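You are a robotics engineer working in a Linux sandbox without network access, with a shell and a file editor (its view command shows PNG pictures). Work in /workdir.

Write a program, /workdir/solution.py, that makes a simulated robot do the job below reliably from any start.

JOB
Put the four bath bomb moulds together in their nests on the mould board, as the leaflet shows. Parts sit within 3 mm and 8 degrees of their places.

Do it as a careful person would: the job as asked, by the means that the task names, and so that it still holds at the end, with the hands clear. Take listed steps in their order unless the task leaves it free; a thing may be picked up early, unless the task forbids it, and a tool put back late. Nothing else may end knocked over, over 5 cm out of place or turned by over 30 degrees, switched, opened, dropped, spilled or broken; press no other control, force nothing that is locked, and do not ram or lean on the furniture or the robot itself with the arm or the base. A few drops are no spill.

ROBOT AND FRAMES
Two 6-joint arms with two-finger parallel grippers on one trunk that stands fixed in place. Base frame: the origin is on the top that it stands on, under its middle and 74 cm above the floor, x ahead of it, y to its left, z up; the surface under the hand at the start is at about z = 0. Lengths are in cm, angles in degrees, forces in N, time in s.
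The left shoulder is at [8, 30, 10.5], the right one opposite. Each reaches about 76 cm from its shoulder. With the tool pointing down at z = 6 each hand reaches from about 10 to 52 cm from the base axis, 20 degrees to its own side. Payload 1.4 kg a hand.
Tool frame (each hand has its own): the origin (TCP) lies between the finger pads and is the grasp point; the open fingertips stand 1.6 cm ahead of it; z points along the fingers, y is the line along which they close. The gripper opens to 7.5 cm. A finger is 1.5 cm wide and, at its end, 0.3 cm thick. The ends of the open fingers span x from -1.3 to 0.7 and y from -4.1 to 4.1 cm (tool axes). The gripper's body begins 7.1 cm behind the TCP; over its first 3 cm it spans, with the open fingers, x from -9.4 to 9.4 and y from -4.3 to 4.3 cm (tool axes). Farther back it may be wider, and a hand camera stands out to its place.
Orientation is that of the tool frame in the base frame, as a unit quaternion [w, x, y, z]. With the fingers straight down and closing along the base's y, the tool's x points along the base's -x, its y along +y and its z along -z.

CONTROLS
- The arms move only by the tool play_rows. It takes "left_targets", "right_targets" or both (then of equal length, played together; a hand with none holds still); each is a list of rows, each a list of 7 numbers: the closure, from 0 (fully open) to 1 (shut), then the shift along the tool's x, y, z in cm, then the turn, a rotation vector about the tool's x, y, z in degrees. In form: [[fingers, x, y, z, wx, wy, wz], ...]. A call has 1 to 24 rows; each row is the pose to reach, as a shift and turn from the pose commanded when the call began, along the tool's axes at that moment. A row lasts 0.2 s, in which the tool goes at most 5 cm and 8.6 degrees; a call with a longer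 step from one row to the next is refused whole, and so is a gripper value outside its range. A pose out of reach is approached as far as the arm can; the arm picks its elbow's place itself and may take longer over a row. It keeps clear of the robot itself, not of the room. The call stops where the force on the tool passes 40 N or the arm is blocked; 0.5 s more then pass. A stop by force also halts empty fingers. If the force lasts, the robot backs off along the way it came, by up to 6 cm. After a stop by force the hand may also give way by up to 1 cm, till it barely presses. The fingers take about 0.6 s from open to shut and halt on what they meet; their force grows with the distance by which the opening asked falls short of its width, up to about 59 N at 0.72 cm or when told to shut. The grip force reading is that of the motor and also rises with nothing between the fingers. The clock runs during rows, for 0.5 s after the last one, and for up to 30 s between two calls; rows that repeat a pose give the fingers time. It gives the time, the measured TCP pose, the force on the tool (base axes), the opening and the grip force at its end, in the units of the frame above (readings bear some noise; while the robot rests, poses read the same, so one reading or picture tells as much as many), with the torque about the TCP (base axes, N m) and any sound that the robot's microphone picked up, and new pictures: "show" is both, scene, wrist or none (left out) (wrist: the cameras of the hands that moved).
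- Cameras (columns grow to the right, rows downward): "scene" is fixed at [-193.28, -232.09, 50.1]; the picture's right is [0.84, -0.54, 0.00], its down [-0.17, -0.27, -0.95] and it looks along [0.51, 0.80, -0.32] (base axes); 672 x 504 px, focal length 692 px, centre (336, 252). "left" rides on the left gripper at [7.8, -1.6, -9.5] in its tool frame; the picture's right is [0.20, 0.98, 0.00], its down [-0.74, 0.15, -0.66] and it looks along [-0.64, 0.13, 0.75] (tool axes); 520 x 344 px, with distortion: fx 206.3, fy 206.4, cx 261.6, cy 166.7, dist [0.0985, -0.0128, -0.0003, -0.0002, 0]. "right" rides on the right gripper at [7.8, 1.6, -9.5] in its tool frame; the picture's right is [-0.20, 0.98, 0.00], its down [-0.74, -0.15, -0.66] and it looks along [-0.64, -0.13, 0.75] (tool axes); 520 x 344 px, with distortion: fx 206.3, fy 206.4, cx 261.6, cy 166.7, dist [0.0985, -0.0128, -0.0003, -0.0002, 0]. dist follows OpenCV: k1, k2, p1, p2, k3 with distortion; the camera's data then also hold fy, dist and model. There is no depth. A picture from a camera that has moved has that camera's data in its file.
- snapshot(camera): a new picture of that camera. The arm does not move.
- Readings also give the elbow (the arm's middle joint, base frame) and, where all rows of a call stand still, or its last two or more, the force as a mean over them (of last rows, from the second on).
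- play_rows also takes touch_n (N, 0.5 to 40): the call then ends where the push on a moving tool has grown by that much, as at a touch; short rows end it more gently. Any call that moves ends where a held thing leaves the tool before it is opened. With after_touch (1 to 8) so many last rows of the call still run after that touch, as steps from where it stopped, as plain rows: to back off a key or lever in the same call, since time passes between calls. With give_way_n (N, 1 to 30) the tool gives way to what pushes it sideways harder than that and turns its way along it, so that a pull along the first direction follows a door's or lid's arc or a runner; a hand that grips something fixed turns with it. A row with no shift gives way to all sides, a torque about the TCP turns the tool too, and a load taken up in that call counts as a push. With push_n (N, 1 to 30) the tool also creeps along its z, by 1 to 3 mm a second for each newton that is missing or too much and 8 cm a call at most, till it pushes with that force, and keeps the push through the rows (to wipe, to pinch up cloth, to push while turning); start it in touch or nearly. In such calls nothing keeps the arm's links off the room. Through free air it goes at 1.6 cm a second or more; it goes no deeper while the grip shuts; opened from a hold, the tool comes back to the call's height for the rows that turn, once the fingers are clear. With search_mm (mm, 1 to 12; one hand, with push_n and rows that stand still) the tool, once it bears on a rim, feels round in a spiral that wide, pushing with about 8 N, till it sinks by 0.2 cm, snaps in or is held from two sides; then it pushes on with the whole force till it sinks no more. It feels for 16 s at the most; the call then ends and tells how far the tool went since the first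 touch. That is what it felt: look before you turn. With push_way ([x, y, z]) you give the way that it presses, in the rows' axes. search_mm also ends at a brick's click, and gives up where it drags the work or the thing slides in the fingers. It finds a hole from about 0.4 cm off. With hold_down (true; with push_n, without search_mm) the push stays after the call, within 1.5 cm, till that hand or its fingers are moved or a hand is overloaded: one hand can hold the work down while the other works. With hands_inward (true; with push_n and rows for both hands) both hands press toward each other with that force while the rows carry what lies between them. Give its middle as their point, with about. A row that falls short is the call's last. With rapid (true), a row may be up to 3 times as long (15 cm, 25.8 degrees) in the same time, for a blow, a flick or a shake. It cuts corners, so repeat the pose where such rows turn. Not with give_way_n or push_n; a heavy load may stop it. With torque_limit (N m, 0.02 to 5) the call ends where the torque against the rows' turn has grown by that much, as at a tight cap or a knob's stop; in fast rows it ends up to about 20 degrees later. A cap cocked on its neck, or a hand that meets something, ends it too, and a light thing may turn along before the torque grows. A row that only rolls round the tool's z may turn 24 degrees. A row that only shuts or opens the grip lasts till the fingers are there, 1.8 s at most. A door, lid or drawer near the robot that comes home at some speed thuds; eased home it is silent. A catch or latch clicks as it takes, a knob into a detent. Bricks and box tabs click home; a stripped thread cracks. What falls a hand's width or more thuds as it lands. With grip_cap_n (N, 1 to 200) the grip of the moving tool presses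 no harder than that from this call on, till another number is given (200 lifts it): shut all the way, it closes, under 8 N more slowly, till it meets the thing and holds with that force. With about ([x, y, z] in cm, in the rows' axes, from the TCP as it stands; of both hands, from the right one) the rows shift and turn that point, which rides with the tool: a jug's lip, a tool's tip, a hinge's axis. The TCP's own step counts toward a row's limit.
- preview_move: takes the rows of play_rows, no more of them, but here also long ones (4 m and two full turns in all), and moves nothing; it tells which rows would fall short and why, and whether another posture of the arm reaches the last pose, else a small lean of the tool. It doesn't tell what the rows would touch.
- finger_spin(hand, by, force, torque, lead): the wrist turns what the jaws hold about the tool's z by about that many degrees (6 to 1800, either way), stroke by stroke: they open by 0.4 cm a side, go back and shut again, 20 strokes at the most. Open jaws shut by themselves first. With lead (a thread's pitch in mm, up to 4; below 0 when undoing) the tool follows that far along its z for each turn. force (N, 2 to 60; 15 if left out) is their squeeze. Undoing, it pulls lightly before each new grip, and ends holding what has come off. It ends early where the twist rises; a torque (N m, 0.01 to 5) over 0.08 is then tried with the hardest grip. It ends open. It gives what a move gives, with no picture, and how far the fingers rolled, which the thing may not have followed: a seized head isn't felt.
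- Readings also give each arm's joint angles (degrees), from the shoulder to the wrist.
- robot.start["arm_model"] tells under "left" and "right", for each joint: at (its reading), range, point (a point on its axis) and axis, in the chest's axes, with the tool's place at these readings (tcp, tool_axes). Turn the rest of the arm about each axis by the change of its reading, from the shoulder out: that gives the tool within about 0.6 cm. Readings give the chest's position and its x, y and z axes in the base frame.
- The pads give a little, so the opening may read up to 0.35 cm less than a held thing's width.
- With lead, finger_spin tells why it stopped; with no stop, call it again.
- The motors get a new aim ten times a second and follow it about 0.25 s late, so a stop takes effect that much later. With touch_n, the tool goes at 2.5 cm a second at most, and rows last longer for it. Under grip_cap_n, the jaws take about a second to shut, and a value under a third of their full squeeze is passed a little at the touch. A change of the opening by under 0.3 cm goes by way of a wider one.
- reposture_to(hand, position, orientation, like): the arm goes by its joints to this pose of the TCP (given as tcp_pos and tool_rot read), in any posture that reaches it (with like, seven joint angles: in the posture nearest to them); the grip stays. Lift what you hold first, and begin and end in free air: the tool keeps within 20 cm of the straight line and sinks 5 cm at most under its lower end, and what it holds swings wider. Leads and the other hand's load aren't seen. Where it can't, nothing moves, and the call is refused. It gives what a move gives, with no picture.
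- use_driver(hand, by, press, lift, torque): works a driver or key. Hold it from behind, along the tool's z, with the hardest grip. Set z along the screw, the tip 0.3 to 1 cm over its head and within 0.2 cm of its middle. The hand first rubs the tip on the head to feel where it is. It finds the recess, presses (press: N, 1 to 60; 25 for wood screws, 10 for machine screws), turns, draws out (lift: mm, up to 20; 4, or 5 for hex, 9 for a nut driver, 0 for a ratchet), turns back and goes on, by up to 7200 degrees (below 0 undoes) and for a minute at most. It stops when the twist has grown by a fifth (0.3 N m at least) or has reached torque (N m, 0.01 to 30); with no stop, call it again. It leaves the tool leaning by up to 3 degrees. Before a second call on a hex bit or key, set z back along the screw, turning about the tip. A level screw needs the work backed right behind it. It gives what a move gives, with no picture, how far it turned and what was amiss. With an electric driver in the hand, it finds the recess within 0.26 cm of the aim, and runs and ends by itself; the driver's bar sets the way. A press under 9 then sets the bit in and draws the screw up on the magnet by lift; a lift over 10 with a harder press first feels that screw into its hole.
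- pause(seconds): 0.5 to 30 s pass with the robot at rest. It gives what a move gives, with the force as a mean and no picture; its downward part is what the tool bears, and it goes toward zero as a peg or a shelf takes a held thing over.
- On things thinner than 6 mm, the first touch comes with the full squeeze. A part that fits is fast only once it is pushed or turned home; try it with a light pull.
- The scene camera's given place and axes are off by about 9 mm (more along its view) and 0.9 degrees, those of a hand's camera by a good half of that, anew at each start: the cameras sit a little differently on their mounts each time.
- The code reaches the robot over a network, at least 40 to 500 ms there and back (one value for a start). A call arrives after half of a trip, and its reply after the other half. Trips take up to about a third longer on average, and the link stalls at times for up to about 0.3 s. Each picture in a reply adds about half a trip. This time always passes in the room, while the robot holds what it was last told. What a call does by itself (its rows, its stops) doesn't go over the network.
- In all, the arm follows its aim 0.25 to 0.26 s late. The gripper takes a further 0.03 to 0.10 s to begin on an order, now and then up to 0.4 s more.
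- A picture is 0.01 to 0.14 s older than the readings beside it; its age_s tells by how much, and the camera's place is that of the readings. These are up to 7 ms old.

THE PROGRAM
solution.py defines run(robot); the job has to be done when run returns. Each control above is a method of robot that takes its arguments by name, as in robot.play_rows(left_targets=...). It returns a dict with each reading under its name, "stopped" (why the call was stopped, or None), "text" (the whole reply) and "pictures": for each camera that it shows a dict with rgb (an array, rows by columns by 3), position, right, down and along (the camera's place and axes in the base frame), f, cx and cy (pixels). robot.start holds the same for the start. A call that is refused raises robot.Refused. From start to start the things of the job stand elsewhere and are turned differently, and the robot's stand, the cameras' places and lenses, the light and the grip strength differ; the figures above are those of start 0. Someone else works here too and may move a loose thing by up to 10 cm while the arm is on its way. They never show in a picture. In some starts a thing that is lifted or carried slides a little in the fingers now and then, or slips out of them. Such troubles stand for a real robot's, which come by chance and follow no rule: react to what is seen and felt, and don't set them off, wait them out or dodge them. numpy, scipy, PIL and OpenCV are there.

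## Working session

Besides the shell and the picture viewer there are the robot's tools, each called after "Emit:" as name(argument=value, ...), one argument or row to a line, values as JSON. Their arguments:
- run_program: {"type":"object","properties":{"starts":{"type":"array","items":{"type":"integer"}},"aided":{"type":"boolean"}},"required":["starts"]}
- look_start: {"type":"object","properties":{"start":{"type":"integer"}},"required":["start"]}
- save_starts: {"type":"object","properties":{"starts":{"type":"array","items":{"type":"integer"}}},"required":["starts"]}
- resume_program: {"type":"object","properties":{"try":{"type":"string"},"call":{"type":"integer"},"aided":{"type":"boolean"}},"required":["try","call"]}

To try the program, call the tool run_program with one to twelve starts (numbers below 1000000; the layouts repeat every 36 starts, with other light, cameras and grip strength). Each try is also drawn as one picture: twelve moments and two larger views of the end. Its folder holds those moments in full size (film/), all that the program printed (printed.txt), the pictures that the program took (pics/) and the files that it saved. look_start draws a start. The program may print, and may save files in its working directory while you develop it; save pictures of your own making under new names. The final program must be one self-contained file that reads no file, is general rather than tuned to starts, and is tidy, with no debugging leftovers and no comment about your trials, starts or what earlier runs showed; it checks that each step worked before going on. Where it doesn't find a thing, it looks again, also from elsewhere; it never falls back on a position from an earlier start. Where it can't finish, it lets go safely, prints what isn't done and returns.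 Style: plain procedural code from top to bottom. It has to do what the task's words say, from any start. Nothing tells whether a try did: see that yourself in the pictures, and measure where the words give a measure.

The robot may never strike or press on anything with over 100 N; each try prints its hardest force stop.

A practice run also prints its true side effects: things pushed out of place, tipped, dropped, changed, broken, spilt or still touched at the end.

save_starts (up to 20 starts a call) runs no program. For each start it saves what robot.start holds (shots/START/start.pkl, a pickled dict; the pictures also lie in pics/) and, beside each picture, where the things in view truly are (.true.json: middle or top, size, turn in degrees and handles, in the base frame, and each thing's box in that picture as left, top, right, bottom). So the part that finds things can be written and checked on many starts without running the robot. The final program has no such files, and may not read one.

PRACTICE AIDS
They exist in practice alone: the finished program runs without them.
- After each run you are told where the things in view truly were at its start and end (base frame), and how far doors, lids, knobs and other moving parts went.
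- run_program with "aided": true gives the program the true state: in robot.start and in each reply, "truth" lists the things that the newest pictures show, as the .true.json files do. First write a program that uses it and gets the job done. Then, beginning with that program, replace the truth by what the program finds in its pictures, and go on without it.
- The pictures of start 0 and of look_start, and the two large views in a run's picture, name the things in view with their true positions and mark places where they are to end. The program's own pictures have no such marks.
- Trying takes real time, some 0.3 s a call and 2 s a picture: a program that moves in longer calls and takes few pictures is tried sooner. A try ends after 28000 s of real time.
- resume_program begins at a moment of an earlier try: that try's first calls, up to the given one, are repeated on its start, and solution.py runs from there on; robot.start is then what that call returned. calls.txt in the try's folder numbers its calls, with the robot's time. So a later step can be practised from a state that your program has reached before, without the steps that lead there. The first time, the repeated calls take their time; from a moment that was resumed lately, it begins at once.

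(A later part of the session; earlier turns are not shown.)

```bash
cd /workdir; cat src/b_see.py
```

```text
# ---------------------------------------------------------------- what is known

def new_world(robot):
    """The arms, and a filter with room for each arm's errors and each thing's pose."""
    S = Record(robot=robot, arms={}, things={}, slots={}, views=[], leaflet=None, done=[],
               failed=[], shunned=[], lost=set())
    for k, name in enumerate(SHAPES):
        S.slots[name] = slice(42 + 6 * k, 48 + 6 * k)
    S.state = np.zeros(42 + 6 * len(SHAPES))
    S.cov = np.diag(np.r_[ARM_SPREAD, ARM_SPREAD, np.zeros(6 * len(SHAPES))] ** 2)
    for k, hand in enumerate(HANDS):
        picture = robot.start["pictures"][hand]
        base = np.add(robot.start["arm_model"][hand]["point"][0], robot.start["chest position"])
        base[2] = robot.start["chest position"][2]
        lens = Record(focal=np.array([picture["f"], picture["fy"]]), dist=np.array(picture["dist"], float),
                      centre=np.array([picture["cx"], picture["cy"]]), size=picture["rgb"].shape[1::-1])
        lens.rays = pixel_rays(lens)
        arm = Record(hand=hand, base=base, slot=slice(21 * k, 21 * k + 21), lens=lens, held=None,
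                     closure=0.0, heading=np.zeros(6), in_step=False)
        take_readings(arm, robot.start)
        axes = np.array([picture["right"], picture["down"], picture["along"]]).T
        arm.mount = inv(forward(arm, arm.q)) @ pose(Rotation.from_matrix(axes).as_matrix(), picture["position"])
        arm.aim = arm.seen_at = arm.q
        S.arms[hand] = arm
    return S


def take_readings(arm, reply):
    w, x, y, z = reply[arm.hand + "_tool_rot"]
    arm.q = inverse(arm, pose(Rotation.from_quat([x, y, z, w]).as_matrix(), reply[arm.hand + "_tcp_pos"]))
    arm.opening = reply[arm.hand + "_grip_width"]


def set_thing(S, name, on, T, spread):
    """Note a thing at T in the frame of what it is on: the table, the board or a hand."""
    slot = S.slots[name]
    S.things[name] = Record(on=on, T=T)
    S.state[slot], S.cov[slot], S.cov[:, slot] = 0, 0, 0
    loosen(S, name, spread)


def loosen(S, name, spread):
    """Add doubt to a thing's pose: across, up, in tilt and in yaw (cm and degrees)."""
    across, up, tilt, yaw = spread
    yaw *= family_of(name) != "round"
    S.cov[S.slots[name], S.slots[name]] += np.diag(np.r_[across, across, up, rad([tilt, tilt, yaw])] ** 2)


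def own_pose(S, name, state=None):
    return S.things[name].T @ nudge((S.state if state is None else state)[S.slots[name]])


def where(S, name, state=None):
    """A thing's pose in the base frame."""
    on, state = S.things[name].on, S.state if state is None else state
    if on in HANDS:
        under = true_tool(S.arms[on], S.arms[on].q, state[S.arms[on].slot])
    else:
        under = own_pose(S, "board", state) if on == "board" else np.eye(4)
    return under @ own_pose(S, name, state)


def fade_wobble(S, arm, q):
    """The wobble that the last picture showed holds only near the posture it was taken in."""
    keep = np.exp(-length(q - arm.seen_at) / 0.5 - 0.02)
    slot = slice(arm.slot.stop - 6, arm.slot.stop)
    S.state[slot] *= keep
    S.cov[slot] *= keep
    S.cov[:, slot] *= keep
    S.cov[slot, slot] += np.diag(WOBBLE ** 2) * (1 - keep ** 2)
    arm.seen_at = q


def camera_pose(S, view, state=None):
    arm = view.arm
    return true_tool(arm, view.q, (S.state if state is None else state)[..., arm.slot]) @ arm.mount


# ---------------------------------------------------------------- pictures

def pixels(lens, points):
    """Where points in the camera's frame show in its picture."""
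    xy = points[..., :2] / np.maximum(points[..., 2:], 0.01)
    r2 = np.minimum((xy ** 2).sum(-1, keepdims=True), 3.5)
    return np.clip(lens.centre + lens.focal * xy * (1 + lens.dist[0] * r2 + lens.dist[1] * r2 ** 2), -3e3, 3e3)


def pixel_rays(lens):
    bent = (vector(*np.meshgrid(*map(np.arange, lens.size))) - lens.centre) / lens.focal
    xy = bent
    for _ in range(12):
        r2 = (xy ** 2).sum(-1, keepdims=True)
        xy = bent / (1 + lens.dist[0] * r2 + lens.dist[1] * r2 ** 2)
    return vector(xy[..., 0], xy[..., 1], 1.0).astype(np.float32)


def in_frame(lens, uv, border):
    return ((uv > border) & (uv < np.subtract(lens.size, border + 1))).all(-1)


def sample(image, uv):
    uv = np.asarray(uv, np.float32)
    return cv2.remap(image, uv[..., 0], uv[..., 1], cv2.INTER_LINEAR)


def mask_of(lens, test):
    """A picture's mask from a test on a coarse grid of its rays."""
    rays = lens.rays[1::3, 1::3]
    coarse = test(rays.reshape(-1, 3)).reshape(rays.shape[:2]).astype(np.uint8)
    return cv2.resize(coarse, lens.size, interpolation=cv2.INTER_NEAREST) > 0


def gripper_mask(arm, opening):
    return mask_of(arm.lens, lambda rays: hidden_by_gripper(opening, arm.mount[:3, 3], apply(arm.mount, 50 * rays)))


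def make_view(arm, picture):
    """A picture, white-balanced, with each pixel's colour as a point on the hue plane."""
    view = Record(arm=arm, q=arm.q, opening=arm.opening, rgb=picture["rgb"], free=~gripper_mask(arm, arm.opening))
    image = cv2.GaussianBlur(view.rgb.astype(np.float32), (0, 0), 0.6)
    shown = image[view.free][::7]
    bright = shown[shown.min(1) >= np.percentile(shown.min(1), 40)]
    view.image = image * np.float32(190 / np.maximum(np.median(bright, 0), 1))
    r, g, b = np.moveaxis((view.image + 8) / (view.image.sum(2, keepdims=True) + 24), 2, 0)
    view.chroma = vector((2 * r - g - b) / 6 ** 0.5, (g - b) / 2 ** 0.5).astype(np.float32)
    return view


def colour_mask(view, family, strength=0.055):
    hue, tolerance = rad(HUE[family])
    chroma = cv2.GaussianBlur(view.chroma, (0, 0), 0.7)
    near = abs(wrap(np.arctan2(chroma[..., 1], chroma[..., 0]) - hue)) < tolerance
    return near & (length(chroma) > strength) & (view.image.max(2) > 30)


def across_edges(image, uv, normal, reach):
    """The picture along short lines across edge points, in half pixels."""
    steps = np.arange(-reach - 1, reach + 1.1, 0.5)
    return steps[1:-1], sample(image, uv[:, None] + normal[:, None] * steps[:, None])


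def strongest(steps, strength, reach):
    """Offset and height of the best peak in each row, nearer ones preferred."""
    peaks = np.zeros_like(strength)
    middle = strength[:, 1:-1]
    peaks[:, 1:-1] = middle * ((middle >= strength[:, :-2]) & (middle > strength[:, 2:]))
    j = np.clip((peaks * np.exp(-(steps / reach) ** 2)).argmax(1), 1, len(steps) - 2)
    i = np.arange(len(j))
    a, b, c = strength[i, j - 1], strength[i, j], strength[i, j + 1]
    return steps[j] + 0.5 * np.clip(0.5 * (a - c) / np.minimum(a - 2 * b + c, -1e-6), -1, 1), peaks[i, j]


def edge_lines(lens, C, points, ways, outward):
    """Edge points in the picture, with normals that point off the thing."""
    uv = pixels(lens, apply(C, points))
    normal = (pixels(lens, apply(C, points + 0.01 * ways)) - uv)[:, ::-1] * [1, -1]
    normal /= length(normal)[:, None] + 1e-9
    off = pixels(lens, apply(C, points + 0.01 * outward)) - uv
    return uv, normal * np.where((normal * off).sum(1) < 0, -1, 1)[:, None]


def edge_errors(lens, C, points, found, normal):
    """Distances of edge points from the edges found, and their slopes for a nudge of the thing."""
    moved = C @ nudge(np.vstack([np.zeros(6), 1e-4 * np.eye(6)]))
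    errors = ((pixels(lens, apply(moved, points)) - found) * normal).sum(-1)
    return errors[0], (errors[1:] - errors[0]).T / 1e-4


def fit_mount(arm, views):
    """Find how the camera sits on the gripper from the outlines of the open fingers."""
    rows = [(np.add(a, s * np.subtract(b, a)), np.subtract(b, a), (0, side, 0)) for line, side in FINGER_EDGES
            for a, b in zip(line, line[1:]) for s in np.linspace(0.05, 0.95, 12)]
    points, ways, outward = np.array(rows).transpose(1, 0, 2)
    points, ways, outward = on_fingers(points, FULL_OPENING), on_fingers(ways, 0), on_fingers(outward, 0)
    image = np.mean([view.image.max(2) for view in views], 0)
    given = C = inv(arm.mount)
    prior = np.diag(np.r_[[0.5] * 3, [0.008] * 3] ** -2.0)
    for reach in (24, 24, 16, 16, 10, 10, 6, 6, 4, 4, 3, 3, 2, 2):
        uv, normal = edge_lines(arm.lens, C, points, ways, outward)
        steps, shade = across_edges(image, uv, normal, reach)
        offset, strength = strongest(steps, np.maximum(shade[:, 2:] - shade[:, :-2], 0), reach)
        for _ in range(2):
            error, J = edge_errors(arm.lens, C, points, uv + normal * offset[:, None], normal)
            J = J @ adjoint(C)
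            weight = np.clip((strength - 5) / 15, 0, 1) / (1 + (error / (0.3 * reach)) ** 2) / (0.5 * reach) ** 2
            pull = J.T @ (weight * error) + prior @ twist(C @ inv(given))
            C = nudge(-np.linalg.solve(J.T @ (J * weight[:, None]) + prior, pull)) @ C
    arm.mount = inv(C)


# ---------------------------------------------------------------- fitting known shapes

def in_camera(S, view, name, state=None):
    if S.things[name].on == view.arm.hand:
        return inv(view.arm.mount) @ own_pose(S, name, state)
    return inv(camera_pose(S, view, state)) @ where(S, name, state)


def visible_edges(S, view, name, state):
    """A thing's edge points in sight: their places, directions and outward ways, and which are on its outline."""
    shape, C, arm = SHAPES[name], in_camera(S, view, name, state), view.arm
    eye = inv(C)[:3, 3]
    a, b = (((eye - shape.points) * face).sum(1) > 0 for face in (shape.face, shape.other))
    seen = apply(C, shape.points)
    crease = a & b & (shape.ways[:, 2] == 0) & (shape.hollow | ~shape.thin)
    k = np.flatnonzero(((a != b) | crease) & (seen[:, 2] > 1) & in_frame(arm.lens, pixels(arm.lens, seen), 6))
    outward = shape.face + shape.other
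    k = k[~hidden_by_walls(shape.walls, eye, shape.points[k] + 0.004 * outward[k])]
    k = k[~hidden_by_gripper(view.opening, arm.mount[:3, 3], apply(arm.mount, seen[k]))]
    for other in S.things:
        if other == name or (other == "board" and S.things[name].on != "board"):
            continue
        D = in_camera(S, view, other, state)
        middle = apply(D, [(0, 0, 2.5)])[0]
        if other == "board" or (length(np.cross(seen[k], middle)) < 4.5 * length(seen[k])).any():
            k = k[~hidden_by_walls(SHAPES[other].fat_walls, inv(D)[:3, 3], apply(inv(D), seen[k]))]
    beyond = eye + 3 * (shape.points[k] + 0.02 * outward[k] - eye)
    outline = (a[k] != b[k]) & ~hidden_by_walls(shape.walls, eye, beyond)
    if name == "board":
        k, outline = k[outline], outline[outline]
    on_cap = (a[k] != b[k]) & (a[k] == (((eye - shape.points[k]) * outward[k]).sum(1) > 0))
    points = shape.points[k] - shape.bevel[k] * np.where(on_cap[:, None], shape.face[k], shape.other[k])
    return Record(points=points, ways=shape.ways[k], outward=outward[k], outline=outline,
                  hollow=shape.hollow[k] & ~outline)


def match_edges(view, name, C, edges, reach):
    """Look across a thing's edges for dark rims, for its colour's border or, close by, for any step."""
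    uv, normal = edge_lines(view.arm.lens, C, edges.points, edges.ways, edges.outward)
    steps, shade = across_edges(view.image, uv, normal, reach)
    change = shade[:, 2:] - shade[:, :-2]
    if name == "board":
        strength = np.maximum(change.mean(2) - 6, 0)
    else:
        hue = rad(HUE[family_of(name)][0])
        colour = across_edges(view.chroma, uv, normal, reach + 1)[1] @ [np.cos(hue), np.sin(hue)]
        if reach > 3:
            strength = 500 * np.maximum(colour[:, 2:-4] - colour[:, 4:-2], 0) * edges.outline[:, None]
        else:
            border = np.clip((colour[:, :-6] - colour[:, 6:]) / (0.4 * abs(colour[:, :-6]) + 0.02), 0.3, 1)
            strength = length(change) / 1.7 * np.where(edges.outline[:, None], border, 1)
            strength *= ~edges.hollow[:, None] | (change.sum(2) < 0)
    offset, strength = strongest(steps, strength, reach)
    return uv + normal * offset[:, None], normal, np.clip((strength - 2.5) / 7, 0, 1)


def state_slopes(S, view, name, state, camera_slopes):
    """How a thing's pose as the camera sees it changes with the filter's state."""
    slopes, on = np.zeros((6, len(state))), S.things[name].on
    slopes[:, S.slots[name]] = np.eye(6)
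    if on == "board":
        slopes[:, S.slots["board"]] = adjoint(own_pose(S, name, state))
    if on != view.arm.hand:
        slopes[:, view.arm.slot] = -adjoint(in_camera(S, view, name, state)) @ camera_slopes
    return slopes


def fit_edges(S, view, names, reaches, start=None):
    """An iterated Kalman update on the things' edges. It changes nothing yet.

    Gives the new state and covariance, how surprising they are, and for each thing
    the number of edge points in sight and the share of them that fit.
    """
    lens, state = view.arm.lens, S.state if start is None else start
    varied = S.state + 1e-4 * np.eye(len(state))[view.arm.slot]
    camera_slopes = twist(inv(camera_pose(S, view)) @ camera_pose(S, view, varied)).T / 1e-4
    for step, reach in enumerate(reaches):
        if step in (0, len(reaches) - 3):
            edges = {name: visible_edges(S, view, name, state) for name in names}
            fits = {name: (0, 0.0) for name in names}
        found = {name: match_edges(view, name, in_camera(S, view, name, state), edges[name], reach)
                 for name in names if len(edges[name].points) > 8}
        for _ in range(2):
            A, g = np.zeros_like(S.cov), np.zeros_like(state)
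            for name, (spots, normal, sure) in found.items():
                points = edges[name].points
                error, J = edge_errors(lens, in_camera(S, view, name, state), points, spots, normal)
                weight = sure / (1 + (error / (0.25 * reach)) ** 2) / (0.3 * reach) ** 2
                weight *= min(1, 100 / (sure.sum() + 1))
                slopes = state_slopes(S, view, name, state, camera_slopes)
                A += slopes.T @ (J.T @ (J * weight[:, None])) @ slopes
                g -= slopes.T @ (J.T @ (weight * error))
                fits[name] = (len(points), float(np.mean((sure > 0.2) & (abs(error) < 0.8))))
            spread = np.eye(len(state)) + A @ S.cov
            pull = np.linalg.solve(spread, g + A @ (state - S.state))
            state = S.state + S.cov @ pull
    cov = np.linalg.solve(spread.T, S.cov)
    return Record(state=state, cov=(cov + cov.T) / 2, surprise=pull @ S.cov @ pull, fits=fits)


def fits_well(name, fit):
    count, share = fit.fits[name]
    return count >= 25 and share >= 0.55


def observe(S, view, names, reaches=(5, 3, 3, 2, 2)):
    """Update the filter with those of the things that show where they are expected. Gives their names."""
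    fade_wobble(S, view.arm, view.q)
    names, loosened = [name for name in names if name in S.things], False
    while names:
        fit = fit_edges(S, view, names, reaches)
        poor = [name for name in names if not fits_well(name, fit)]
        if not loosened and (fit.surprise > 30 or any(fit.fits[name][0] >= 25 for name in poor)):
            loosened, before = True, S.cov.copy()
            for name in names:
                loosen(S, name, (0.2, 0.2, 3, 4) if S.things[name].on in HANDS else (0.2, 0, 0, 2))
        elif poor:
            names = [name for name in names if name not in poor]
        else:
            S.state, S.cov = fit.state, fit.cov
            return names
    if loosened:
        S.cov = before
    return []


# ---------------------------------------------------------------- finding things

def hidden_by_scenery(S, eye, points):
    back = inv(S.leaflet)
    return np.any([hidden_by_hull(corners, apply(back, [eye])[0], apply(back, points))
                   for corners in leaflet_boxes()], 0)


def from_above(S, view, image, xs, ys, z):
    """A picture laid out on a level plane, with the mask of the cells that it shows."""
    points = apply(inv(camera_pose(S, view)), vector(*np.meshgrid(xs, ys), z))
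    uv = pixels(view.arm.lens, points)
    shown = (sample(view.free.astype(np.uint8), uv) > 0) & (points[..., 2] > 1) & (length(points) < 55)
    return sample(image, uv), shown


def board_guesses(S, view):
    """Poses at which the dark nest rims, and the parts in them, would match the picture best."""
    cell, half = 0.4, 24
    xs, ys = np.arange(-5, 68, cell), np.arange(-85, 70, cell)
    dark = cv2.morphologyEx(view.image.max(2), cv2.MORPH_BLACKHAT, np.ones((15, 15), np.uint8))
    rims = [SHAPES["board"].points[SHAPES["board"].other[:, 2] > 0]]
    rims += [apply(flat(*at, 0), np.c_[grow(outline_of(f), by), outline_of(f)[:, 0]])
             for f, at in NEST.items() for by in (-0.5, -1.0, 1.7)]
    layers = [(np.minimum(dark / 60, 1), RIM_TOP, rims[0], np.vstack(rims[1:]))]
    for family in sorted({family_of(name) for name, thing in S.things.items() if thing.on == "board"}):
        top = max(own_pose(S, name)[2, 3] + min(HEIGHT[kind_of(name)], 4.4) for name, thing in S.things.items()
                  if thing.on == "board" and family_of(name) == family and kind_of(name) != "plunger")
        ring = np.c_[polygon(1.4, 12) + NEST[family], np.zeros(12)]
        layers.append((0.25 * colour_mask(view, family).astype(np.float32), top - 0.5, ring, None))
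    maps = [np.multiply(*from_above(S, view, image, xs, ys, z)) for image, z, _, _ in layers]
    rows, columns = np.nonzero(maps[0])
    if len(rows) < 100:
        return []
    crop = np.s_[max(rows.min() - 5, 0):rows.max() + 5, max(columns.min() - 5, 0):columns.max() + 5]
    maps = [cv2.GaussianBlur(layer[crop], (0, 0), 1.0) for layer in maps]
    guesses = []
    for yaw in rad(np.arange(0, 360, 6)):
        score = 0
        for layer, (_, _, plus, minus) in zip(maps, layers):
            kernel = np.zeros((2 * half + 1, 2 * half + 1), np.float32)
            for points, sign in ((plus, 1), (minus, -1)):
                if points is not None:
                    at = np.clip(np.round(points @ turn(2, yaw).T / cell).astype(int) + half, 0, 2 * half)
                    np.add.at(kernel, (at[:, 1], at[:, 0]), sign / len(points))
            score = score + cv2.filter2D(layer, -1, kernel, borderType=cv2.BORDER_CONSTANT)
        i, j = np.unravel_index(score.argmax(), score.shape)
        guesses.append((score[i, j], flat(xs[crop[1]][j], ys[crop[0]][i], 0, yaw)))
    guesses.sort(key=lambda guess: -guess[0])
    distinct = []
    for score, T in guesses:
        if score > 0.1 and all(length(twist(inv(T) @ other) * [1, 1, 1, 1, 1, 8]) > 2.5 for other in distinct):
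            distinct.append(T)
    return distinct[:5]


def period_of(name):
    return 2 * np.pi / SYMMETRY.get(family_of(name), 1)


def locate(S, view, name, guesses, reaches, least_share, least_count=25):
    """Fit a thing from each guess (on, pose, spread) and note the best fit, if it is good.

    Where the thing has not moved since it was last seen, this also sharpens the arm's errors.
    """
    fade_wobble(S, view.arm, view.q)
    before, best = (S.things, S.state, S.cov), None
    for on, T, spread in guesses:
        S.things, S.state, S.cov = (kept.copy() for kept in before)
        set_thing(S, name, on, T, spread)
        fit = fit_edges(S, view, [name], reaches)
        count, share = fit.fits[name]
        if count >= least_count and share > least_share and fit.surprise < 35:
            least_share, best = share, (S.things, fit.state, fit.cov)
            C = in_camera(S, view, name, fit.state)
            if share > 0.9:
                break
    S.things, S.state, S.cov = before
    if best is None:
        return False
    if name in S.things and S.things[name].on == best[0][name].on:
        change = inv(in_camera(S, view, name)) @ C
        rest = 0 if family_of(name) == "round" else wrap(yaw_of(change), period_of(name))
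        alike = flat(0, 0, 0, rest - yaw_of(change))
        start = S.state.copy()
        start[S.slots[name]] = twist(nudge(start[S.slots[name]]) @ change @ alike)
        if length(change[:3, 3]) < 8 and abs(rest) < 0.3:
            fit = fit_edges(S, view, [name], (3, 2, 2), start)
            if fit.fits[name][1] > least_share - 0.1 and fit.surprise < 25:
                S.state, S.cov = fit.state, fit.cov
                return True
    S.things, S.state, S.cov = best
    return True


def find_board(S, view):
    bare = not any(thing.on == "board" for thing in S.things.values())
    guesses = [("table", T, (3, 0.03, 0.05, 8)) for T in board_guesses(S, view)]
    return locate(S, view, "board", guesses, (10, 8, 6, 4, 3, 2, 2), 0.85 if bare else 0.75, 170 if bare else 80)


def find_leaflet(S, views):
    """Find the leaflet by its coloured drawings. Its frame is at the middle of its foot."""
    maps = [(inv(camera_pose(S, view)), view.arm.lens, view.free.astype(np.float32),
             {f: cv2.GaussianBlur(colour_mask(view, f, 0.04).astype(np.float32), (0, 0), 3) for f in DRAWINGS})
            for view in views if camera_pose(S, view)[0, 2] > 0.2]

    def scores(poses):
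        total = 0
        for family, spots in DRAWINGS.items():
            left, up = np.transpose(spots)
            points = apply(poses, vector(up * np.sin(LEAFLET_TILT), left, up * np.cos(LEAFLET_TILT)))
            colour, shown = 0, 0.3
            for back, lens, free, colours in maps:
                uv = pixels(lens, apply(back, points))
                colour, shown = colour + sample(colours[family] * free, uv), shown + sample(free, uv)
            total = total + (colour / shown).sum(1)
        return total

    best = S.leaflet
    if best is None:
        poses = flat(*np.reshape(np.meshgrid(np.arange(28, 56, 1.5), np.arange(-60, 45, 1.2), 0, 0), (4, -1)))
        best = poses[scores(poses).argmax()]
    for step in (0.8, 0.5, 0.25):
        x, y, yaw = np.reshape(np.meshgrid(*[np.arange(-3, 4) * step] * 3), (3, -1))
        poses = best @ flat(x, y, 0, yaw / 20)
        best = poses[scores(poses).argmax()]
    if scores(best[None])[0] < 3.5:
        return False
    S.leaflet = best
    return True


def silhouette(lens, name, C, origin=(0, 0), size=None):
    mask = np.zeros((size or lens.size)[::-1], np.uint8)
    for outer, _, low, high, *_ in SHAPES[name].prisms:
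        rings = vector(outer[:, 0], outer[:, 1], np.array([[low], [high]]))
        uv = np.int32(8 * (pixels(lens, apply(C, rings)) - origin))
        for ring in uv:
            cv2.fillPoly(mask, [ring], 1, shift=3)
        for side in np.stack([uv[0], uv[1], np.roll(uv[1], 1, 0), np.roll(uv[0], 1, 0)], 1):
            cv2.fillConvexPoly(mask, side, 1, shift=3)
    return mask > 0


def find_blobs(S, view, family):
    """Patches of a family's colour on the table, each with the mask of where it could have shown."""
    lens, camera = view.arm.lens, camera_pose(S, view)
    free = view.free & ~mask_of(lens, lambda rays: hidden_by_scenery(
        S, camera[:3, 3], on_level(camera, rays, 2.0)))
    for name, thing in S.things.items():
        if name != "board" and (thing.on == view.arm.hand or name in S.done):
            C = in_camera(S, view, name)
            if C[2, 3] > 3:
                free &= cv2.dilate(silhouette(lens, name, C).astype(np.uint8), np.ones((5, 5))) == 0
    mask = cv2.morphologyEx((colour_mask(view, family) & free).astype(np.uint8), cv2.MORPH_CLOSE, np.ones((3, 3)))
    for other in HUE:
        if other != family:
            free &= ~colour_mask(view, other)
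    blobs = []
    for contour in cv2.findContours(mask, cv2.RETR_EXTERNAL, cv2.CHAIN_APPROX_SIMPLE)[0]:
        if cv2.contourArea(contour) > 100:
            filled = cv2.drawContours(np.zeros_like(mask), [contour], -1, 1, -1)
            filled = cv2.morphologyEx(filled, cv2.MORPH_OPEN, np.ones((3, 3))) > 0
            if filled.sum() > 100:
                ray = lens.rays[filled].mean(0)
                at = on_level(camera, ray[None], 2.0)[0]
                reach = length(at - camera[:3, 3])
                if reach < 60 and 3 < filled.sum() * (reach / lens.focal[0]) ** 2 / length(ray) ** 3 < 70:
                    rim = cv2.dilate(np.pad(filled, 2).astype(np.uint8), np.ones((5, 5))) > np.pad(filled, 2)
                    blobs.append(Record(mask=filled, free=free | filled, whole=np.pad(free, 2)[rim].mean()))
    return blobs


def on_level(camera, rays, z):
    """Where rays of a camera meet a level plane; those that miss it end far off."""
    ways = rays @ camera[:3, :3].T
    return camera[:3, 3] + ways * ((z - camera[2, 3]) / np.minimum(ways[:, 2], -0.05))[:, None]


def match_blob(S, view, blob, name, stances):
    """How well a part covers a blob in each stance: a list of (overlap, pose), the best first."""
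    lens, camera = view.arm.lens, camera_pose(S, view)
    x, y, w, h = cv2.boundingRect(blob.mask.astype(np.uint8))
    pad = max(w, h) // 2
    origin, size = (x - pad, y - pad), (w + 2 * pad, h + 2 * pad)
    mask, free = (np.pad(m, pad)[y:y + size[1], x:x + size[0]] for m in (blob.mask, blob.free))
    rays = np.pad(lens.rays, ((pad, pad), (pad, pad), (0, 0)), "edge")[y:y + size[1], x:x + size[0]]
    aim, middle, matches = on_level(camera, rays[mask].mean(0)[None], 0.0)[0], None, []
    for stance in stances:
        centre = apply(stance, [(0, 0, HEIGHT[kind_of(name)] / 2)])[0]
        middle = on_level(camera, rays[mask].mean(0)[None], centre[2])[0] if middle is None else middle
        for step in range(3 if matches else 5):
            T = pose(t=middle - centre) @ stance
            drawn = silhouette(lens, name, inv(camera) @ T, origin, size)
            shown = drawn & free
            if shown.sum() < 20:
                return sorted(matches, key=lambda match: -match[0])
            at = on_level(camera, rays[shown].mean(0)[None], 0.0)[0]
            way = middle - camera[:3, 3]
            way += (aim - at) * -way[2] / camera[2, 3]
            scale = np.sqrt(shown.sum() / mask.sum()) * (1 - 0.5 / np.sqrt(mask.sum()))
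            level = np.clip(camera[2, 3] + scale * way[2], centre[2] - 1.0, centre[2] + 1.5)
            middle = camera[:3, 3] + way * (level - camera[2, 3]) / way[2]
        if shown.sum() > 0.6 * drawn.sum():
            matches.append(((shown & mask).sum() / (shown | mask).sum(), T))
    return sorted(matches, key=lambda match: -match[0])


def upright_stances(name):
    period = period_of(name)
    return [flat(0, 0, TRAY_FLOOR / 2, yaw) for yaw in np.arange(0, period - 0.01, rad(12 + 20 * (period < 0.6)))]


def find_parts(S, view, wanted):
    """Look for loose parts in a picture and note those found. Gives their names."""
    found, camera = [], camera_pose(S, view)
    for family in sorted({family_of(name) for name in wanted}):
        loose = [name for name in ORDER if family_of(name) == family and name not in S.done
                 and name != view.arm.held]
        offers = []
        for blob in find_blobs(S, view, family):
            if blob.whole < (0.85 if len(wanted) > 1 else 0.5):
                continue
            matches = {name: match_blob(S, view, blob, name, upright_stances(name)) for name in loose}
            best = max([match[0][0] for match in matches.values() if match], default=0)
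            offers += [(match[0][0], name, match, blob) for name, match in matches.items()
                       if match and match[0][0] > max(0.74, best - 0.02) and name in wanted]
        taken = []
        for best, name, matches, blob in sorted(offers, key=lambda offer: -offer[0]):
            if name in found or any(blob is other for other in taken):
                continue
            poses = []
            for overlap, T in matches:
                if overlap > best - 0.04 and all(abs(wrap(yaw_of(T) - yaw_of(other), period_of(name)))
                                                 > rad(20) for other in poses):
                    way = apply(T, [(0, 0, 2)])[0] - camera[:3, 3]
                    poses.append(pose(t=way * (TRAY_FLOOR / 2 - T[2, 3]) / way[2]) @ T)
            guesses = [("table", T, (1.5, 0.22, 0.1, 12)) for T in poses[:3]]
            if locate(S, view, name, guesses, (6, 5, 4, 3, 2, 2), 0.58, 35):
                found.append(name)
                taken.append(blob)
    return found
```

```bash
cd /workdir; cat src/c_move.py
```

```text
# ---------------------------------------------------------------- keeping clear

def arm_balls(arm, q, opening):
    """Balls that cover the hand and, after those, the arm: centres, radii and how many are the hand's."""
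    (shoulder, elbow, wrist, centre), T = arm_points(arm, q)
    body = np.vstack([BODY_BALLS, (*arm.mount[:3, 3], 2.0)])
    pitch = q[..., 1:4].sum(-1)
    motor = vector(-np.cos(pitch) * np.cos(q[..., 0]), -np.cos(pitch) * np.sin(q[..., 0]), np.sin(pitch))
    links = [centre, centre + 3 * motor, centre + 6.5 * motor, wrist, (2 * wrist + elbow) / 3,
             (wrist + 2 * elbow) / 3, elbow, (elbow + shoulder) / 2]
    points = [apply(T, on_fingers(FINGER_POINTS, opening)), apply(T, body[:, :3]), np.stack(links, -2)]
    radii = np.r_[np.zeros(2 * len(FINGER_POINTS)), body[:, 3], 3.3, 3.3, 3.3, 3.8, 3.8, 3.8, 5, 4.5]
    return np.concatenate(points, -2), radii, len(radii) - len(links)


def posts_of(S, name):
    """Upright cylinders that cover a part: x, y, radius, top."""
    T, height = where(S, name), HEIGHT[kind_of(name)]
    if tilt_of(T) > 0.2:
        x, y, z = apply(T, [(0, 0, height / 2)])[0]
        return [(x, y, 3.8, z + 3)]
    x, y, z = T[:3, 3]
    if kind_of(name) == "plunger":
        return [(x, y, 2.5, z + 1.6), (x, y, 1.35, z + height)]
    return [(x, y, 2.5 if kind_of(name) == "base" else 2.9, z + height)]


def post_gaps(points, posts):
    x, y, radius, top = np.transpose(posts)
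    out = np.hypot(points[..., :1] - x, points[..., 1:2] - y) - radius
    up = points[..., 2:] - top
    return (np.hypot(np.maximum(out, 0), np.maximum(up, 0)) + np.minimum(np.maximum(out, up), 0)).min(-1)


def hull_gaps(points, corners):
    planes = ConvexHull(corners).equations
    return (points @ planes[:, :3].T + planes[:, 3]).max(-1)


def load_points(name):
    """Points round the bottom and the top of a part."""
    top = 1.3 if kind_of(name) == "plunger" else 2.8
    return np.vstack([np.c_[polygon(2.8, 10), np.zeros(10)], np.c_[polygon(top, 6), [HEIGHT[kind_of(name)]] * 6]])


def body_gaps(S, arm, points, on_hand):
    """How far points of an arm are from the mast and the feet of the arms."""
    posts = [(-0.5, 0, 3.5, 99), (-0.9, 0, 7, 4.6), (*S.arms[HANDS[arm.hand == "left"]].base[:2], 8, 16)]
    own = post_gaps(points, [(*arm.base[:2], 6, 15)]) + 99 * (np.arange(points.shape[-2]) >= on_hand)
    return np.minimum(post_gaps(points, posts), own)


def clearance(S, arm, q, opening, skip=(), load=None):
    """The room left, beyond a safe margin, at these true joint angles; and the lowest point's height."""
    points, radii, on_hand = arm_balls(arm, q, opening)
    floor = np.full(len(radii), 1.0)
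    floor[[0, 1, len(FINGER_POINTS), len(FINGER_POINTS) + 1]] = -1.0
    if load is not None:
        points = np.concatenate([apply(forward(arm, q), load), points], -2)
        radii, floor = np.r_[np.zeros(len(load)), radii], np.r_[np.full(len(load), -1.0), floor]
        on_hand += len(load)
    other = S.arms[HANDS[arm.hand == "left"]]
    gaps = [points[..., 2] - floor, body_gaps(S, arm, points, on_hand) + 0.3]
    posts = [post for name, thing in S.things.items() if name != "board" and name not in skip
             and thing.on not in HANDS for post in posts_of(S, name)]
    if posts:
        gaps.append(post_gaps(points, posts) - 0.5)
    if "board" not in skip:
        gaps.append(hull_gaps(points, apply(where(S, "board"), box_corners((-9, -9, -5), (9, 9, RIM_TOP)))) - 0.2)
    gaps += [(hull_gaps(points, apply(S.leaflet, corners)) + radii) / 2 - 0.15 for corners in leaflet_boxes()]
    gaps.append(S.leaflet[0, 3] + 22 - points[..., 0])
    centres, sizes, _ = arm_balls(other, other.q, other.opening)
    for centre, size in zip(centres[-15:], sizes[-15:]):
        gaps.append(length(points - centre) - size - 4)
    return (np.min(gaps, 0) - radii).min(-1), (points[..., 2] - radii).min(-1)


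def joint_room(q):
    return np.minimum(q - JOINT_LOW, JOINT_HIGH - q).min(-1)


def pose_costs(S, arm, T, opening, skip=()):
    """How awkward tool poses are; infinite where out of reach or too near to anything."""
    q = inverse(arm, T)
    room = joint_room(q - S.state[arm.slot][:6]) - rad(1)
    costs, ok = np.full(room.shape, np.inf), room > 0
    if ok.any():
        gap = clearance(S, arm, q[ok], np.broadcast_to(opening, ok.shape)[ok], skip)[0]
        costs[ok] = np.where(gap > 0, 3 * np.exp(-np.maximum(gap, 0) / 0.55) + 1.5 * np.exp(-room[ok] / rad(4))
                             + 0.05 * q[ok][:, 5] ** 2 + 0.3 * q[ok][:, 4] ** 2, np.inf)
    return costs


# ---------------------------------------------------------------- moving

def to_polar(arm, T):
    """A tool pose about the arm's axis: bearing, radius, height, yaw, lean, bank and outward tilt."""
    x, y, _ = T[:3, 3] - arm.base
    bearing = np.arctan2(y, x)
    yaw, pitch, bank = Rotation.from_matrix(turn(2, -bearing) @ T[:3, :3] @ DOWN).as_euler("ZYX")
    return np.array([bearing, np.hypot(x, y), T[2, 3], yaw, -pitch, bank, 0])


def from_polar(arm, polar):
    bearing, radius, z, yaw, lean, bank, tilt = np.moveaxis(np.asarray(polar, float), -1, 0)
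    R = turn(2, bearing) @ turn(1, -tilt) @ turn(2, yaw) @ turn(1, -lean) @ turn(0, bank) @ DOWN
    return pose(R, vector(arm.base[0] + radius * np.cos(bearing), arm.base[1] + radius * np.sin(bearing), z))


def polar_gap(a, b):
    return length((b - a) * [(a[1] + b[1]) / 2, 1, 1, 12, 15, 15, 15])


def path_through(arm, corners):
    legs = [np.linspace(a, b, int(polar_gap(a, b) / 1.5) + 2)[1:] for a, b in zip(corners, corners[1:])]
    return from_polar(arm, np.vstack([corners[:1]] + legs))


def plan_path(S, arm, goal, skip=()):
    """The shortest of many paths to a goal that keeps clear, if possible high enough to pass over any part."""
    a, b = to_polar(arm, tool_now(S, arm)), to_polar(arm, goal)
    load = apply(own_pose(S, arm.held), load_points(arm.held)) if arm.held else None
    random, routes = np.random.default_rng(0), [[a, b]]
    for k in range(500):
        height, radius, tilt = random.uniform((8, 18, -0.3), (20, 55, 0.4))
        vias = np.array([a, b])
        vias[:, 1] = np.clip(vias[:, 1], min(radius, 22), radius)
        vias[:, 2] = np.maximum(vias[:, 2], height)
        vias[:, 6] = max(tilt, 0) * (k % 3 > 0)
        if k % 2:
            vias += random.normal(0, (0.15, 3, 1.5, 0.2, 0.1, 0, 0), (2, 7))
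        routes.append([a, *vias, b])
    routes.sort(key=lambda route: sum(map(polar_gap, route, route[1:])))
    fallback = None
    for route in routes:
        path = path_through(arm, route)
        q = inverse(arm, path)
        room = joint_room(q - S.state[arm.slot][:6])
        if room.min() < min(room[0], room[-1], rad(2)) - 0.005:
            continue
        gap, lowest = clearance(S, arm, q, arm.opening, skip, load)
        way = np.r_[0, np.cumsum(length(np.diff(path[:, :3, 3], axis=0)))]
        spare = gap - np.minimum(1.2, np.minimum(gap[0] + 0.15 * way, gap[-1] + 0.15 * (way[-1] - way)))
        aside = [length(path[:, :2, 3] - path[end, :2, 3]) for end in (0, -1)]
        above = lowest - np.minimum(7, np.minimum(lowest[0] + 0.6 * aside[0], lowest[-1] + 0.6 * aside[1]))
        if spare.min() > -0.2 and above.min() > -1:
            return path
        worth = min(spare.min(), -0.2) + 0.1 * min(above.min(), 0)
        if (spare.min() > -0.2 or gap.min() > min(gap[0], gap[-1], 0) - 0.1) and (not fallback or worth > fallback[0]):
            fallback = worth, path
    if not fallback:
        raise Trouble("no clear way for the %s arm" % arm.hand)
    return fallback[1]


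def play(S, arm, poses, **options):
    """Play commanded poses as rows; near the robot's body, try them first. A stop is trouble."""
    steps = twist(inv(forward(arm, arm.aim)) @ poses)
    rows = np.c_[np.full(len(steps), arm.closure), steps[:, :3], np.degrees(steps[:, 3:])]
    rows = {arm.hand + "_targets": rows.tolist()}
    points, radii, on_hand = arm_balls(arm, inverse(arm, poses), arm.opening)
    try:
        if len(poses) > 1 and (body_gaps(S, arm, points, on_hand) - radii).min() < 3.5:
            if "fall short" in S.robot.preview_move(**rows)["text"]:
                raise Trouble("the %s arm would come too near the robot's body" % arm.hand)
        reply = S.robot.play_rows(**rows, **options)
    except S.robot.Refused as refusal:
        raise Trouble("a move was refused: %s" % refusal)
    take_readings(arm, reply)
    arm.aim = inverse(arm, poses[-1])
    if reply["stopped"] or "out of reach" in reply["text"]:
        arm.aim, arm.in_step = arm.q, False
        raise Trouble("the %s arm stopped: %s" % (arm.hand, reply["stopped"] or "it fell short"))
    return reply


def get_in_step(S, arm):
    """Go to a pose given outright, so that the commanded pose is known again."""
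    T = raised(forward(arm, arm.aim), 0.3)
    x, y, z, w = Rotation.from_matrix(T[:3, :3]).as_quat()
    try:
        take_readings(arm, S.robot.reposture_to(hand=arm.hand, position=T[:3, 3].tolist(), orientation=[w, x, y, z]))
    except S.robot.Refused:
        return
    arm.aim, arm.in_step = inverse(arm, T), True


def stand(S, arm, **options):
    return play(S, arm, forward(arm, arm.aim)[None], **options)


def look(S, arm):
    return make_view(arm, stand(S, arm, show="wrist")["pictures"][arm.hand])


def set_opening(S, arm, opening):
    arm.closure = float(np.clip(1 - opening / FULL_OPENING, 0, 1))
    stand(S, arm, grip_cap_n=GRIP_FORCE)


def follow(S, arm, path):
    """Run along true tool poses, starting and ending each call gently."""
    q = joints_for(S, arm, path)
    q += (arm.aim - q[0]) * np.linspace(1, 0, len(q))[:, None]
    arm.heading = np.sign(q[-1] - q[-2])
    steps = twist(inv(forward(arm, q[:-1])) @ forward(arm, q[1:]))
    effort = np.r_[0, np.cumsum(np.maximum(length(steps[:, :3]) / 2.6, length(steps[:, 3:]) / rad(5.2)) + 1e-6)]
    marks = np.linspace(0, effort[-1], int(effort[-1] / 21) + 2)
    for start, end in zip(marks, marks[1:]):
        s = np.linspace(0, 1, int(end - start) + 4)[1:]
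        at = start + (end - start) * s * s * (3 - 2 * s)
        play(S, arm, forward(arm, vector(*[np.interp(at, effort, angles) for angles in q.T])))


def swing_to(S, arm, polar):
    follow(S, arm, path_through(arm, [to_polar(arm, tool_now(S, arm)), np.array(polar, float)]))


def home_of(arm):
    return np.array([rad(55) * np.sign(arm.base[1]), 22, 19, 0, rad(20), 0, 0])


def park(S, arm):
    if polar_gap(to_polar(arm, tool_now(S, arm)), home_of(arm)) > 5:
        follow(S, arm, plan_path(S, arm, from_polar(arm, home_of(arm))))


def travel(S, arm, goal, skip=()):
    park(S, S.arms[HANDS[arm.hand == "left"]])
    fade_wobble(S, arm, joints_for(S, arm, goal))
    follow(S, arm, plan_path(S, arm, goal, skip))
    if not arm.in_step:
        get_in_step(S, arm)


def creep(S, arm, goal, tolerance=0.05, tries=3):
    """Go straight to a true tool pose close by, making up for sag and friction by the readings."""
    wanted = joints_for(S, arm, goal)
    if joint_room(wanted) < -rad(2):
        raise Trouble("the %s arm is at the end of its reach" % arm.hand)
    for _ in range(tries):
        miss = twist(inv(forward(arm, arm.q)) @ forward(arm, wanted))
        if length(miss[:3]) < tolerance and length(miss[3:]) < tolerance / 6:
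            break
        heading = np.where(abs(wanted - arm.q) > 0.4 * JOINT_PLAY, np.sign(wanted - arm.q), arm.heading)
        lead = np.clip(arm.aim - arm.q + (heading - arm.heading) * JOINT_PLAY, -rad(2.5), rad(2.5))
        arm.heading, start = heading, forward(arm, arm.aim)
        step = twist(inv(start) @ forward(arm, np.clip(wanted + lead, JOINT_LOW, JOINT_HIGH)))
        count = min(22, int(max(length(step[:3]) / 0.7, length(step[3:]) / rad(3))) + 1)
        play(S, arm, start @ nudge(np.minimum(np.arange(1, count + 2) / count, 1)[:, None] * step))


def raised(T, height):
    return pose(t=vector(0, 0, height)) @ T


# ---------------------------------------------------------------- looking round

def sweep(S, arm, bearings, lean):
    """Pictures from a ring so near to the arm's own axis that nothing on the table reaches it."""
    for bearing in bearings:
        swing_to(S, arm, (rad(bearing) * np.sign(arm.base[1]), 22, 19, 0, rad(lean), 0, 0))
        S.views.append(look(S, arm))
    swing_to(S, arm, home_of(arm))


def survey(S):
    """Find the board and the leaflet, and with them the errors of both arms and their cameras."""
    for arm in S.arms.values():
        swing_to(S, arm, np.r_[to_polar(arm, tool_now(S, arm))[0], home_of(arm)[1:]])
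        get_in_step(S, arm)
        swing_to(S, arm, home_of(arm))
    for bearings, lean in (((45, 15, -15, -45, -70), 15), ((30, 0, -30, -58), 28), ((30, 0, -30, -58), 10)):
        for arm in S.arms.values():
            sweep(S, arm, bearings, lean)
            views = [view for view in S.views if view.arm is arm]
            if len(views) == len(bearings):
                fit_mount(arm, views)
                for view in views:
                    view.free = ~gripper_mask(arm, view.opening)
        if sum(find_board(S, view) for view in S.views) and find_leaflet(S, S.views):
            return
        S.things = {}
    raise Trouble("the board or the leaflet is not to be seen")


def viewpoints(S, arm, spots):
    """Clear poses to look from, and how well each shows each spot."""
    grid = np.meshgrid(rad(np.arange(-100, 101, 20)), (20, 28, 36, 44), (13, 18), rad([-95, -50, 0, 50, 95]),
                       rad([-15, 5, 25]), 0, 0)
    poses = from_polar(arm, np.reshape(grid, (7, -1)).T)
    poses = poses[pose_costs(S, arm, poses, FULL_OPENING) < 0.7]
    cameras = poses @ arm.mount
    seen = apply(inv(cameras), spots)
    uv = pixels(arm.lens, seen)
    room = cv2.distanceTransform(np.pad(~gripper_mask(arm, FULL_OPENING), 1).astype(np.uint8), cv2.DIST_L2, 3)
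    whole = (seen[..., 2] > 1) & (sample(room, uv) > 3.5 * arm.lens.focal[0] / np.maximum(seen[..., 2], 1))
    steep = (cameras[:, 2:3, 3] - spots[:, 2]) / length(seen)
    return poses, whole * np.clip((55 - length(seen)) / 25, 0, 1) * np.clip((steep - 0.25) / 0.3, 0, 1)


def search(S, spots, interest, found, most):
    """Look from one place after another, at what is of most interest, until found(view) says so."""
    options = {hand: viewpoints(S, arm, spots) for hand, arm in S.arms.items()}
    interest = np.array(interest, float)
    for _ in range(most):
        gains = {}
        for hand, (poses, shows) in options.items():
            far = length(twist(inv(tool_now(S, S.arms[hand])) @ poses) * [1, 1, 1, 10, 10, 10])
            gains[hand] = shows @ interest / (1 + far / 150)
        hand = max(gains, key=lambda hand: gains[hand].max(initial=0))
        if gains[hand].max(initial=0) == 0:
            break
        k, (poses, shows) = gains[hand].argmax(), options[hand]
        interest *= 1 - 0.85 * shows[k]
        shows[length(twist(inv(poses[k]) @ poses) * [1, 1, 1, 10, 10, 10]) < 9] = 0
        try:
            travel(S, S.arms[hand], poses[k])
        except Trouble:
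            continue
        S.views.append(look(S, S.arms[hand]))
        if found(S.views[-1]):
            return True
    return False


def table_spots(S):
    """A grid over the part of the table that belongs to the job."""
    x, y = np.reshape(np.meshgrid(np.arange(-40, 18, 3), np.arange(-54, 49, 3)), (2, -1))
    spots = apply(S.leaflet, vector(x, y, 2.0))
    outside = np.min([hull_gaps(spots, apply(S.leaflet, corners)) for corners in leaflet_boxes()], 0) > 1
    return spots[outside & (post_gaps(spots, [(0, 0, 6, 9)] + [(*arm.base[:2], 6, 9) for arm in S.arms.values()]) > 0)]


def search_parts(S, names, most=24):
    """Look for parts, first about where they were last seen, then all over the table."""
    spots, missing = table_spots(S), set(names)
    interest = np.ones(len(spots))
    for name in names:
        if name in S.things:
            interest += 60 * np.exp(-(length(spots - where(S, name)[:3, 3]) / 11) ** 2)
            del S.things[name]
        S.lost.discard(name)
    if len(names) > 1:
        for view in S.views:
            interest *= 1 - 0.7 * shown_in(S, view, spots)

    def found(view):
        missing.difference_update(find_parts(S, view, [name for name in ORDER if name not in S.done]))
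        return not missing

    return search(S, spots, interest, found, most)


def search_board(S):
    """Look for the board about where it was last seen, then farther off."""
    spots = table_spots(S)
    interest = 0.02 + np.exp(-(length(spots - where(S, "board")[:3, 3]) / 13) ** 2)
    if not search(S, spots, interest, lambda view: find_board(S, view), 14):
        raise Trouble("the board is not to be seen")
    S.lost.discard("board")


def shown_in(S, view, spots):
    seen = apply(inv(camera_pose(S, view)), spots)
    free = cv2.erode(view.free.astype(np.uint8), np.ones((41, 41)), borderValue=0)
    return (seen[:, 2] > 1) & (length(seen) < 42) & (sample(free, pixels(view.arm.lens, seen)[None])[0] > 0)


def study_board(S):
    """Look at the board from several sides with each arm, which shows the arms' errors."""
    spots = apply(where(S, "board"), [(*at, RIM_TOP) for at in NEST.values()])
    for arm in S.arms.values():
        poses, shows = viewpoints(S, arm, spots)
        q, visited = inverse(arm, poses), [view.q for view in S.views if view.arm is arm]
        for _ in range(3):
            novelty = np.min([length((q - other) * [2, 2, 2, 1.5, 1.5, 0.7]) for other in visited], 0)
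            worth = np.minimum(novelty, 1.5) * np.maximum(shows.sum(1) - 2.2, 0)
            if worth.max(initial=0) > 0:
                visited.append(q[worth.argmax()])
                try:
                    travel(S, arm, poses[worth.argmax()])
                except Trouble:
                    continue
                S.views.append(look(S, arm))
                find_board(S, S.views[-1])
    find_leaflet(S, S.views)
```

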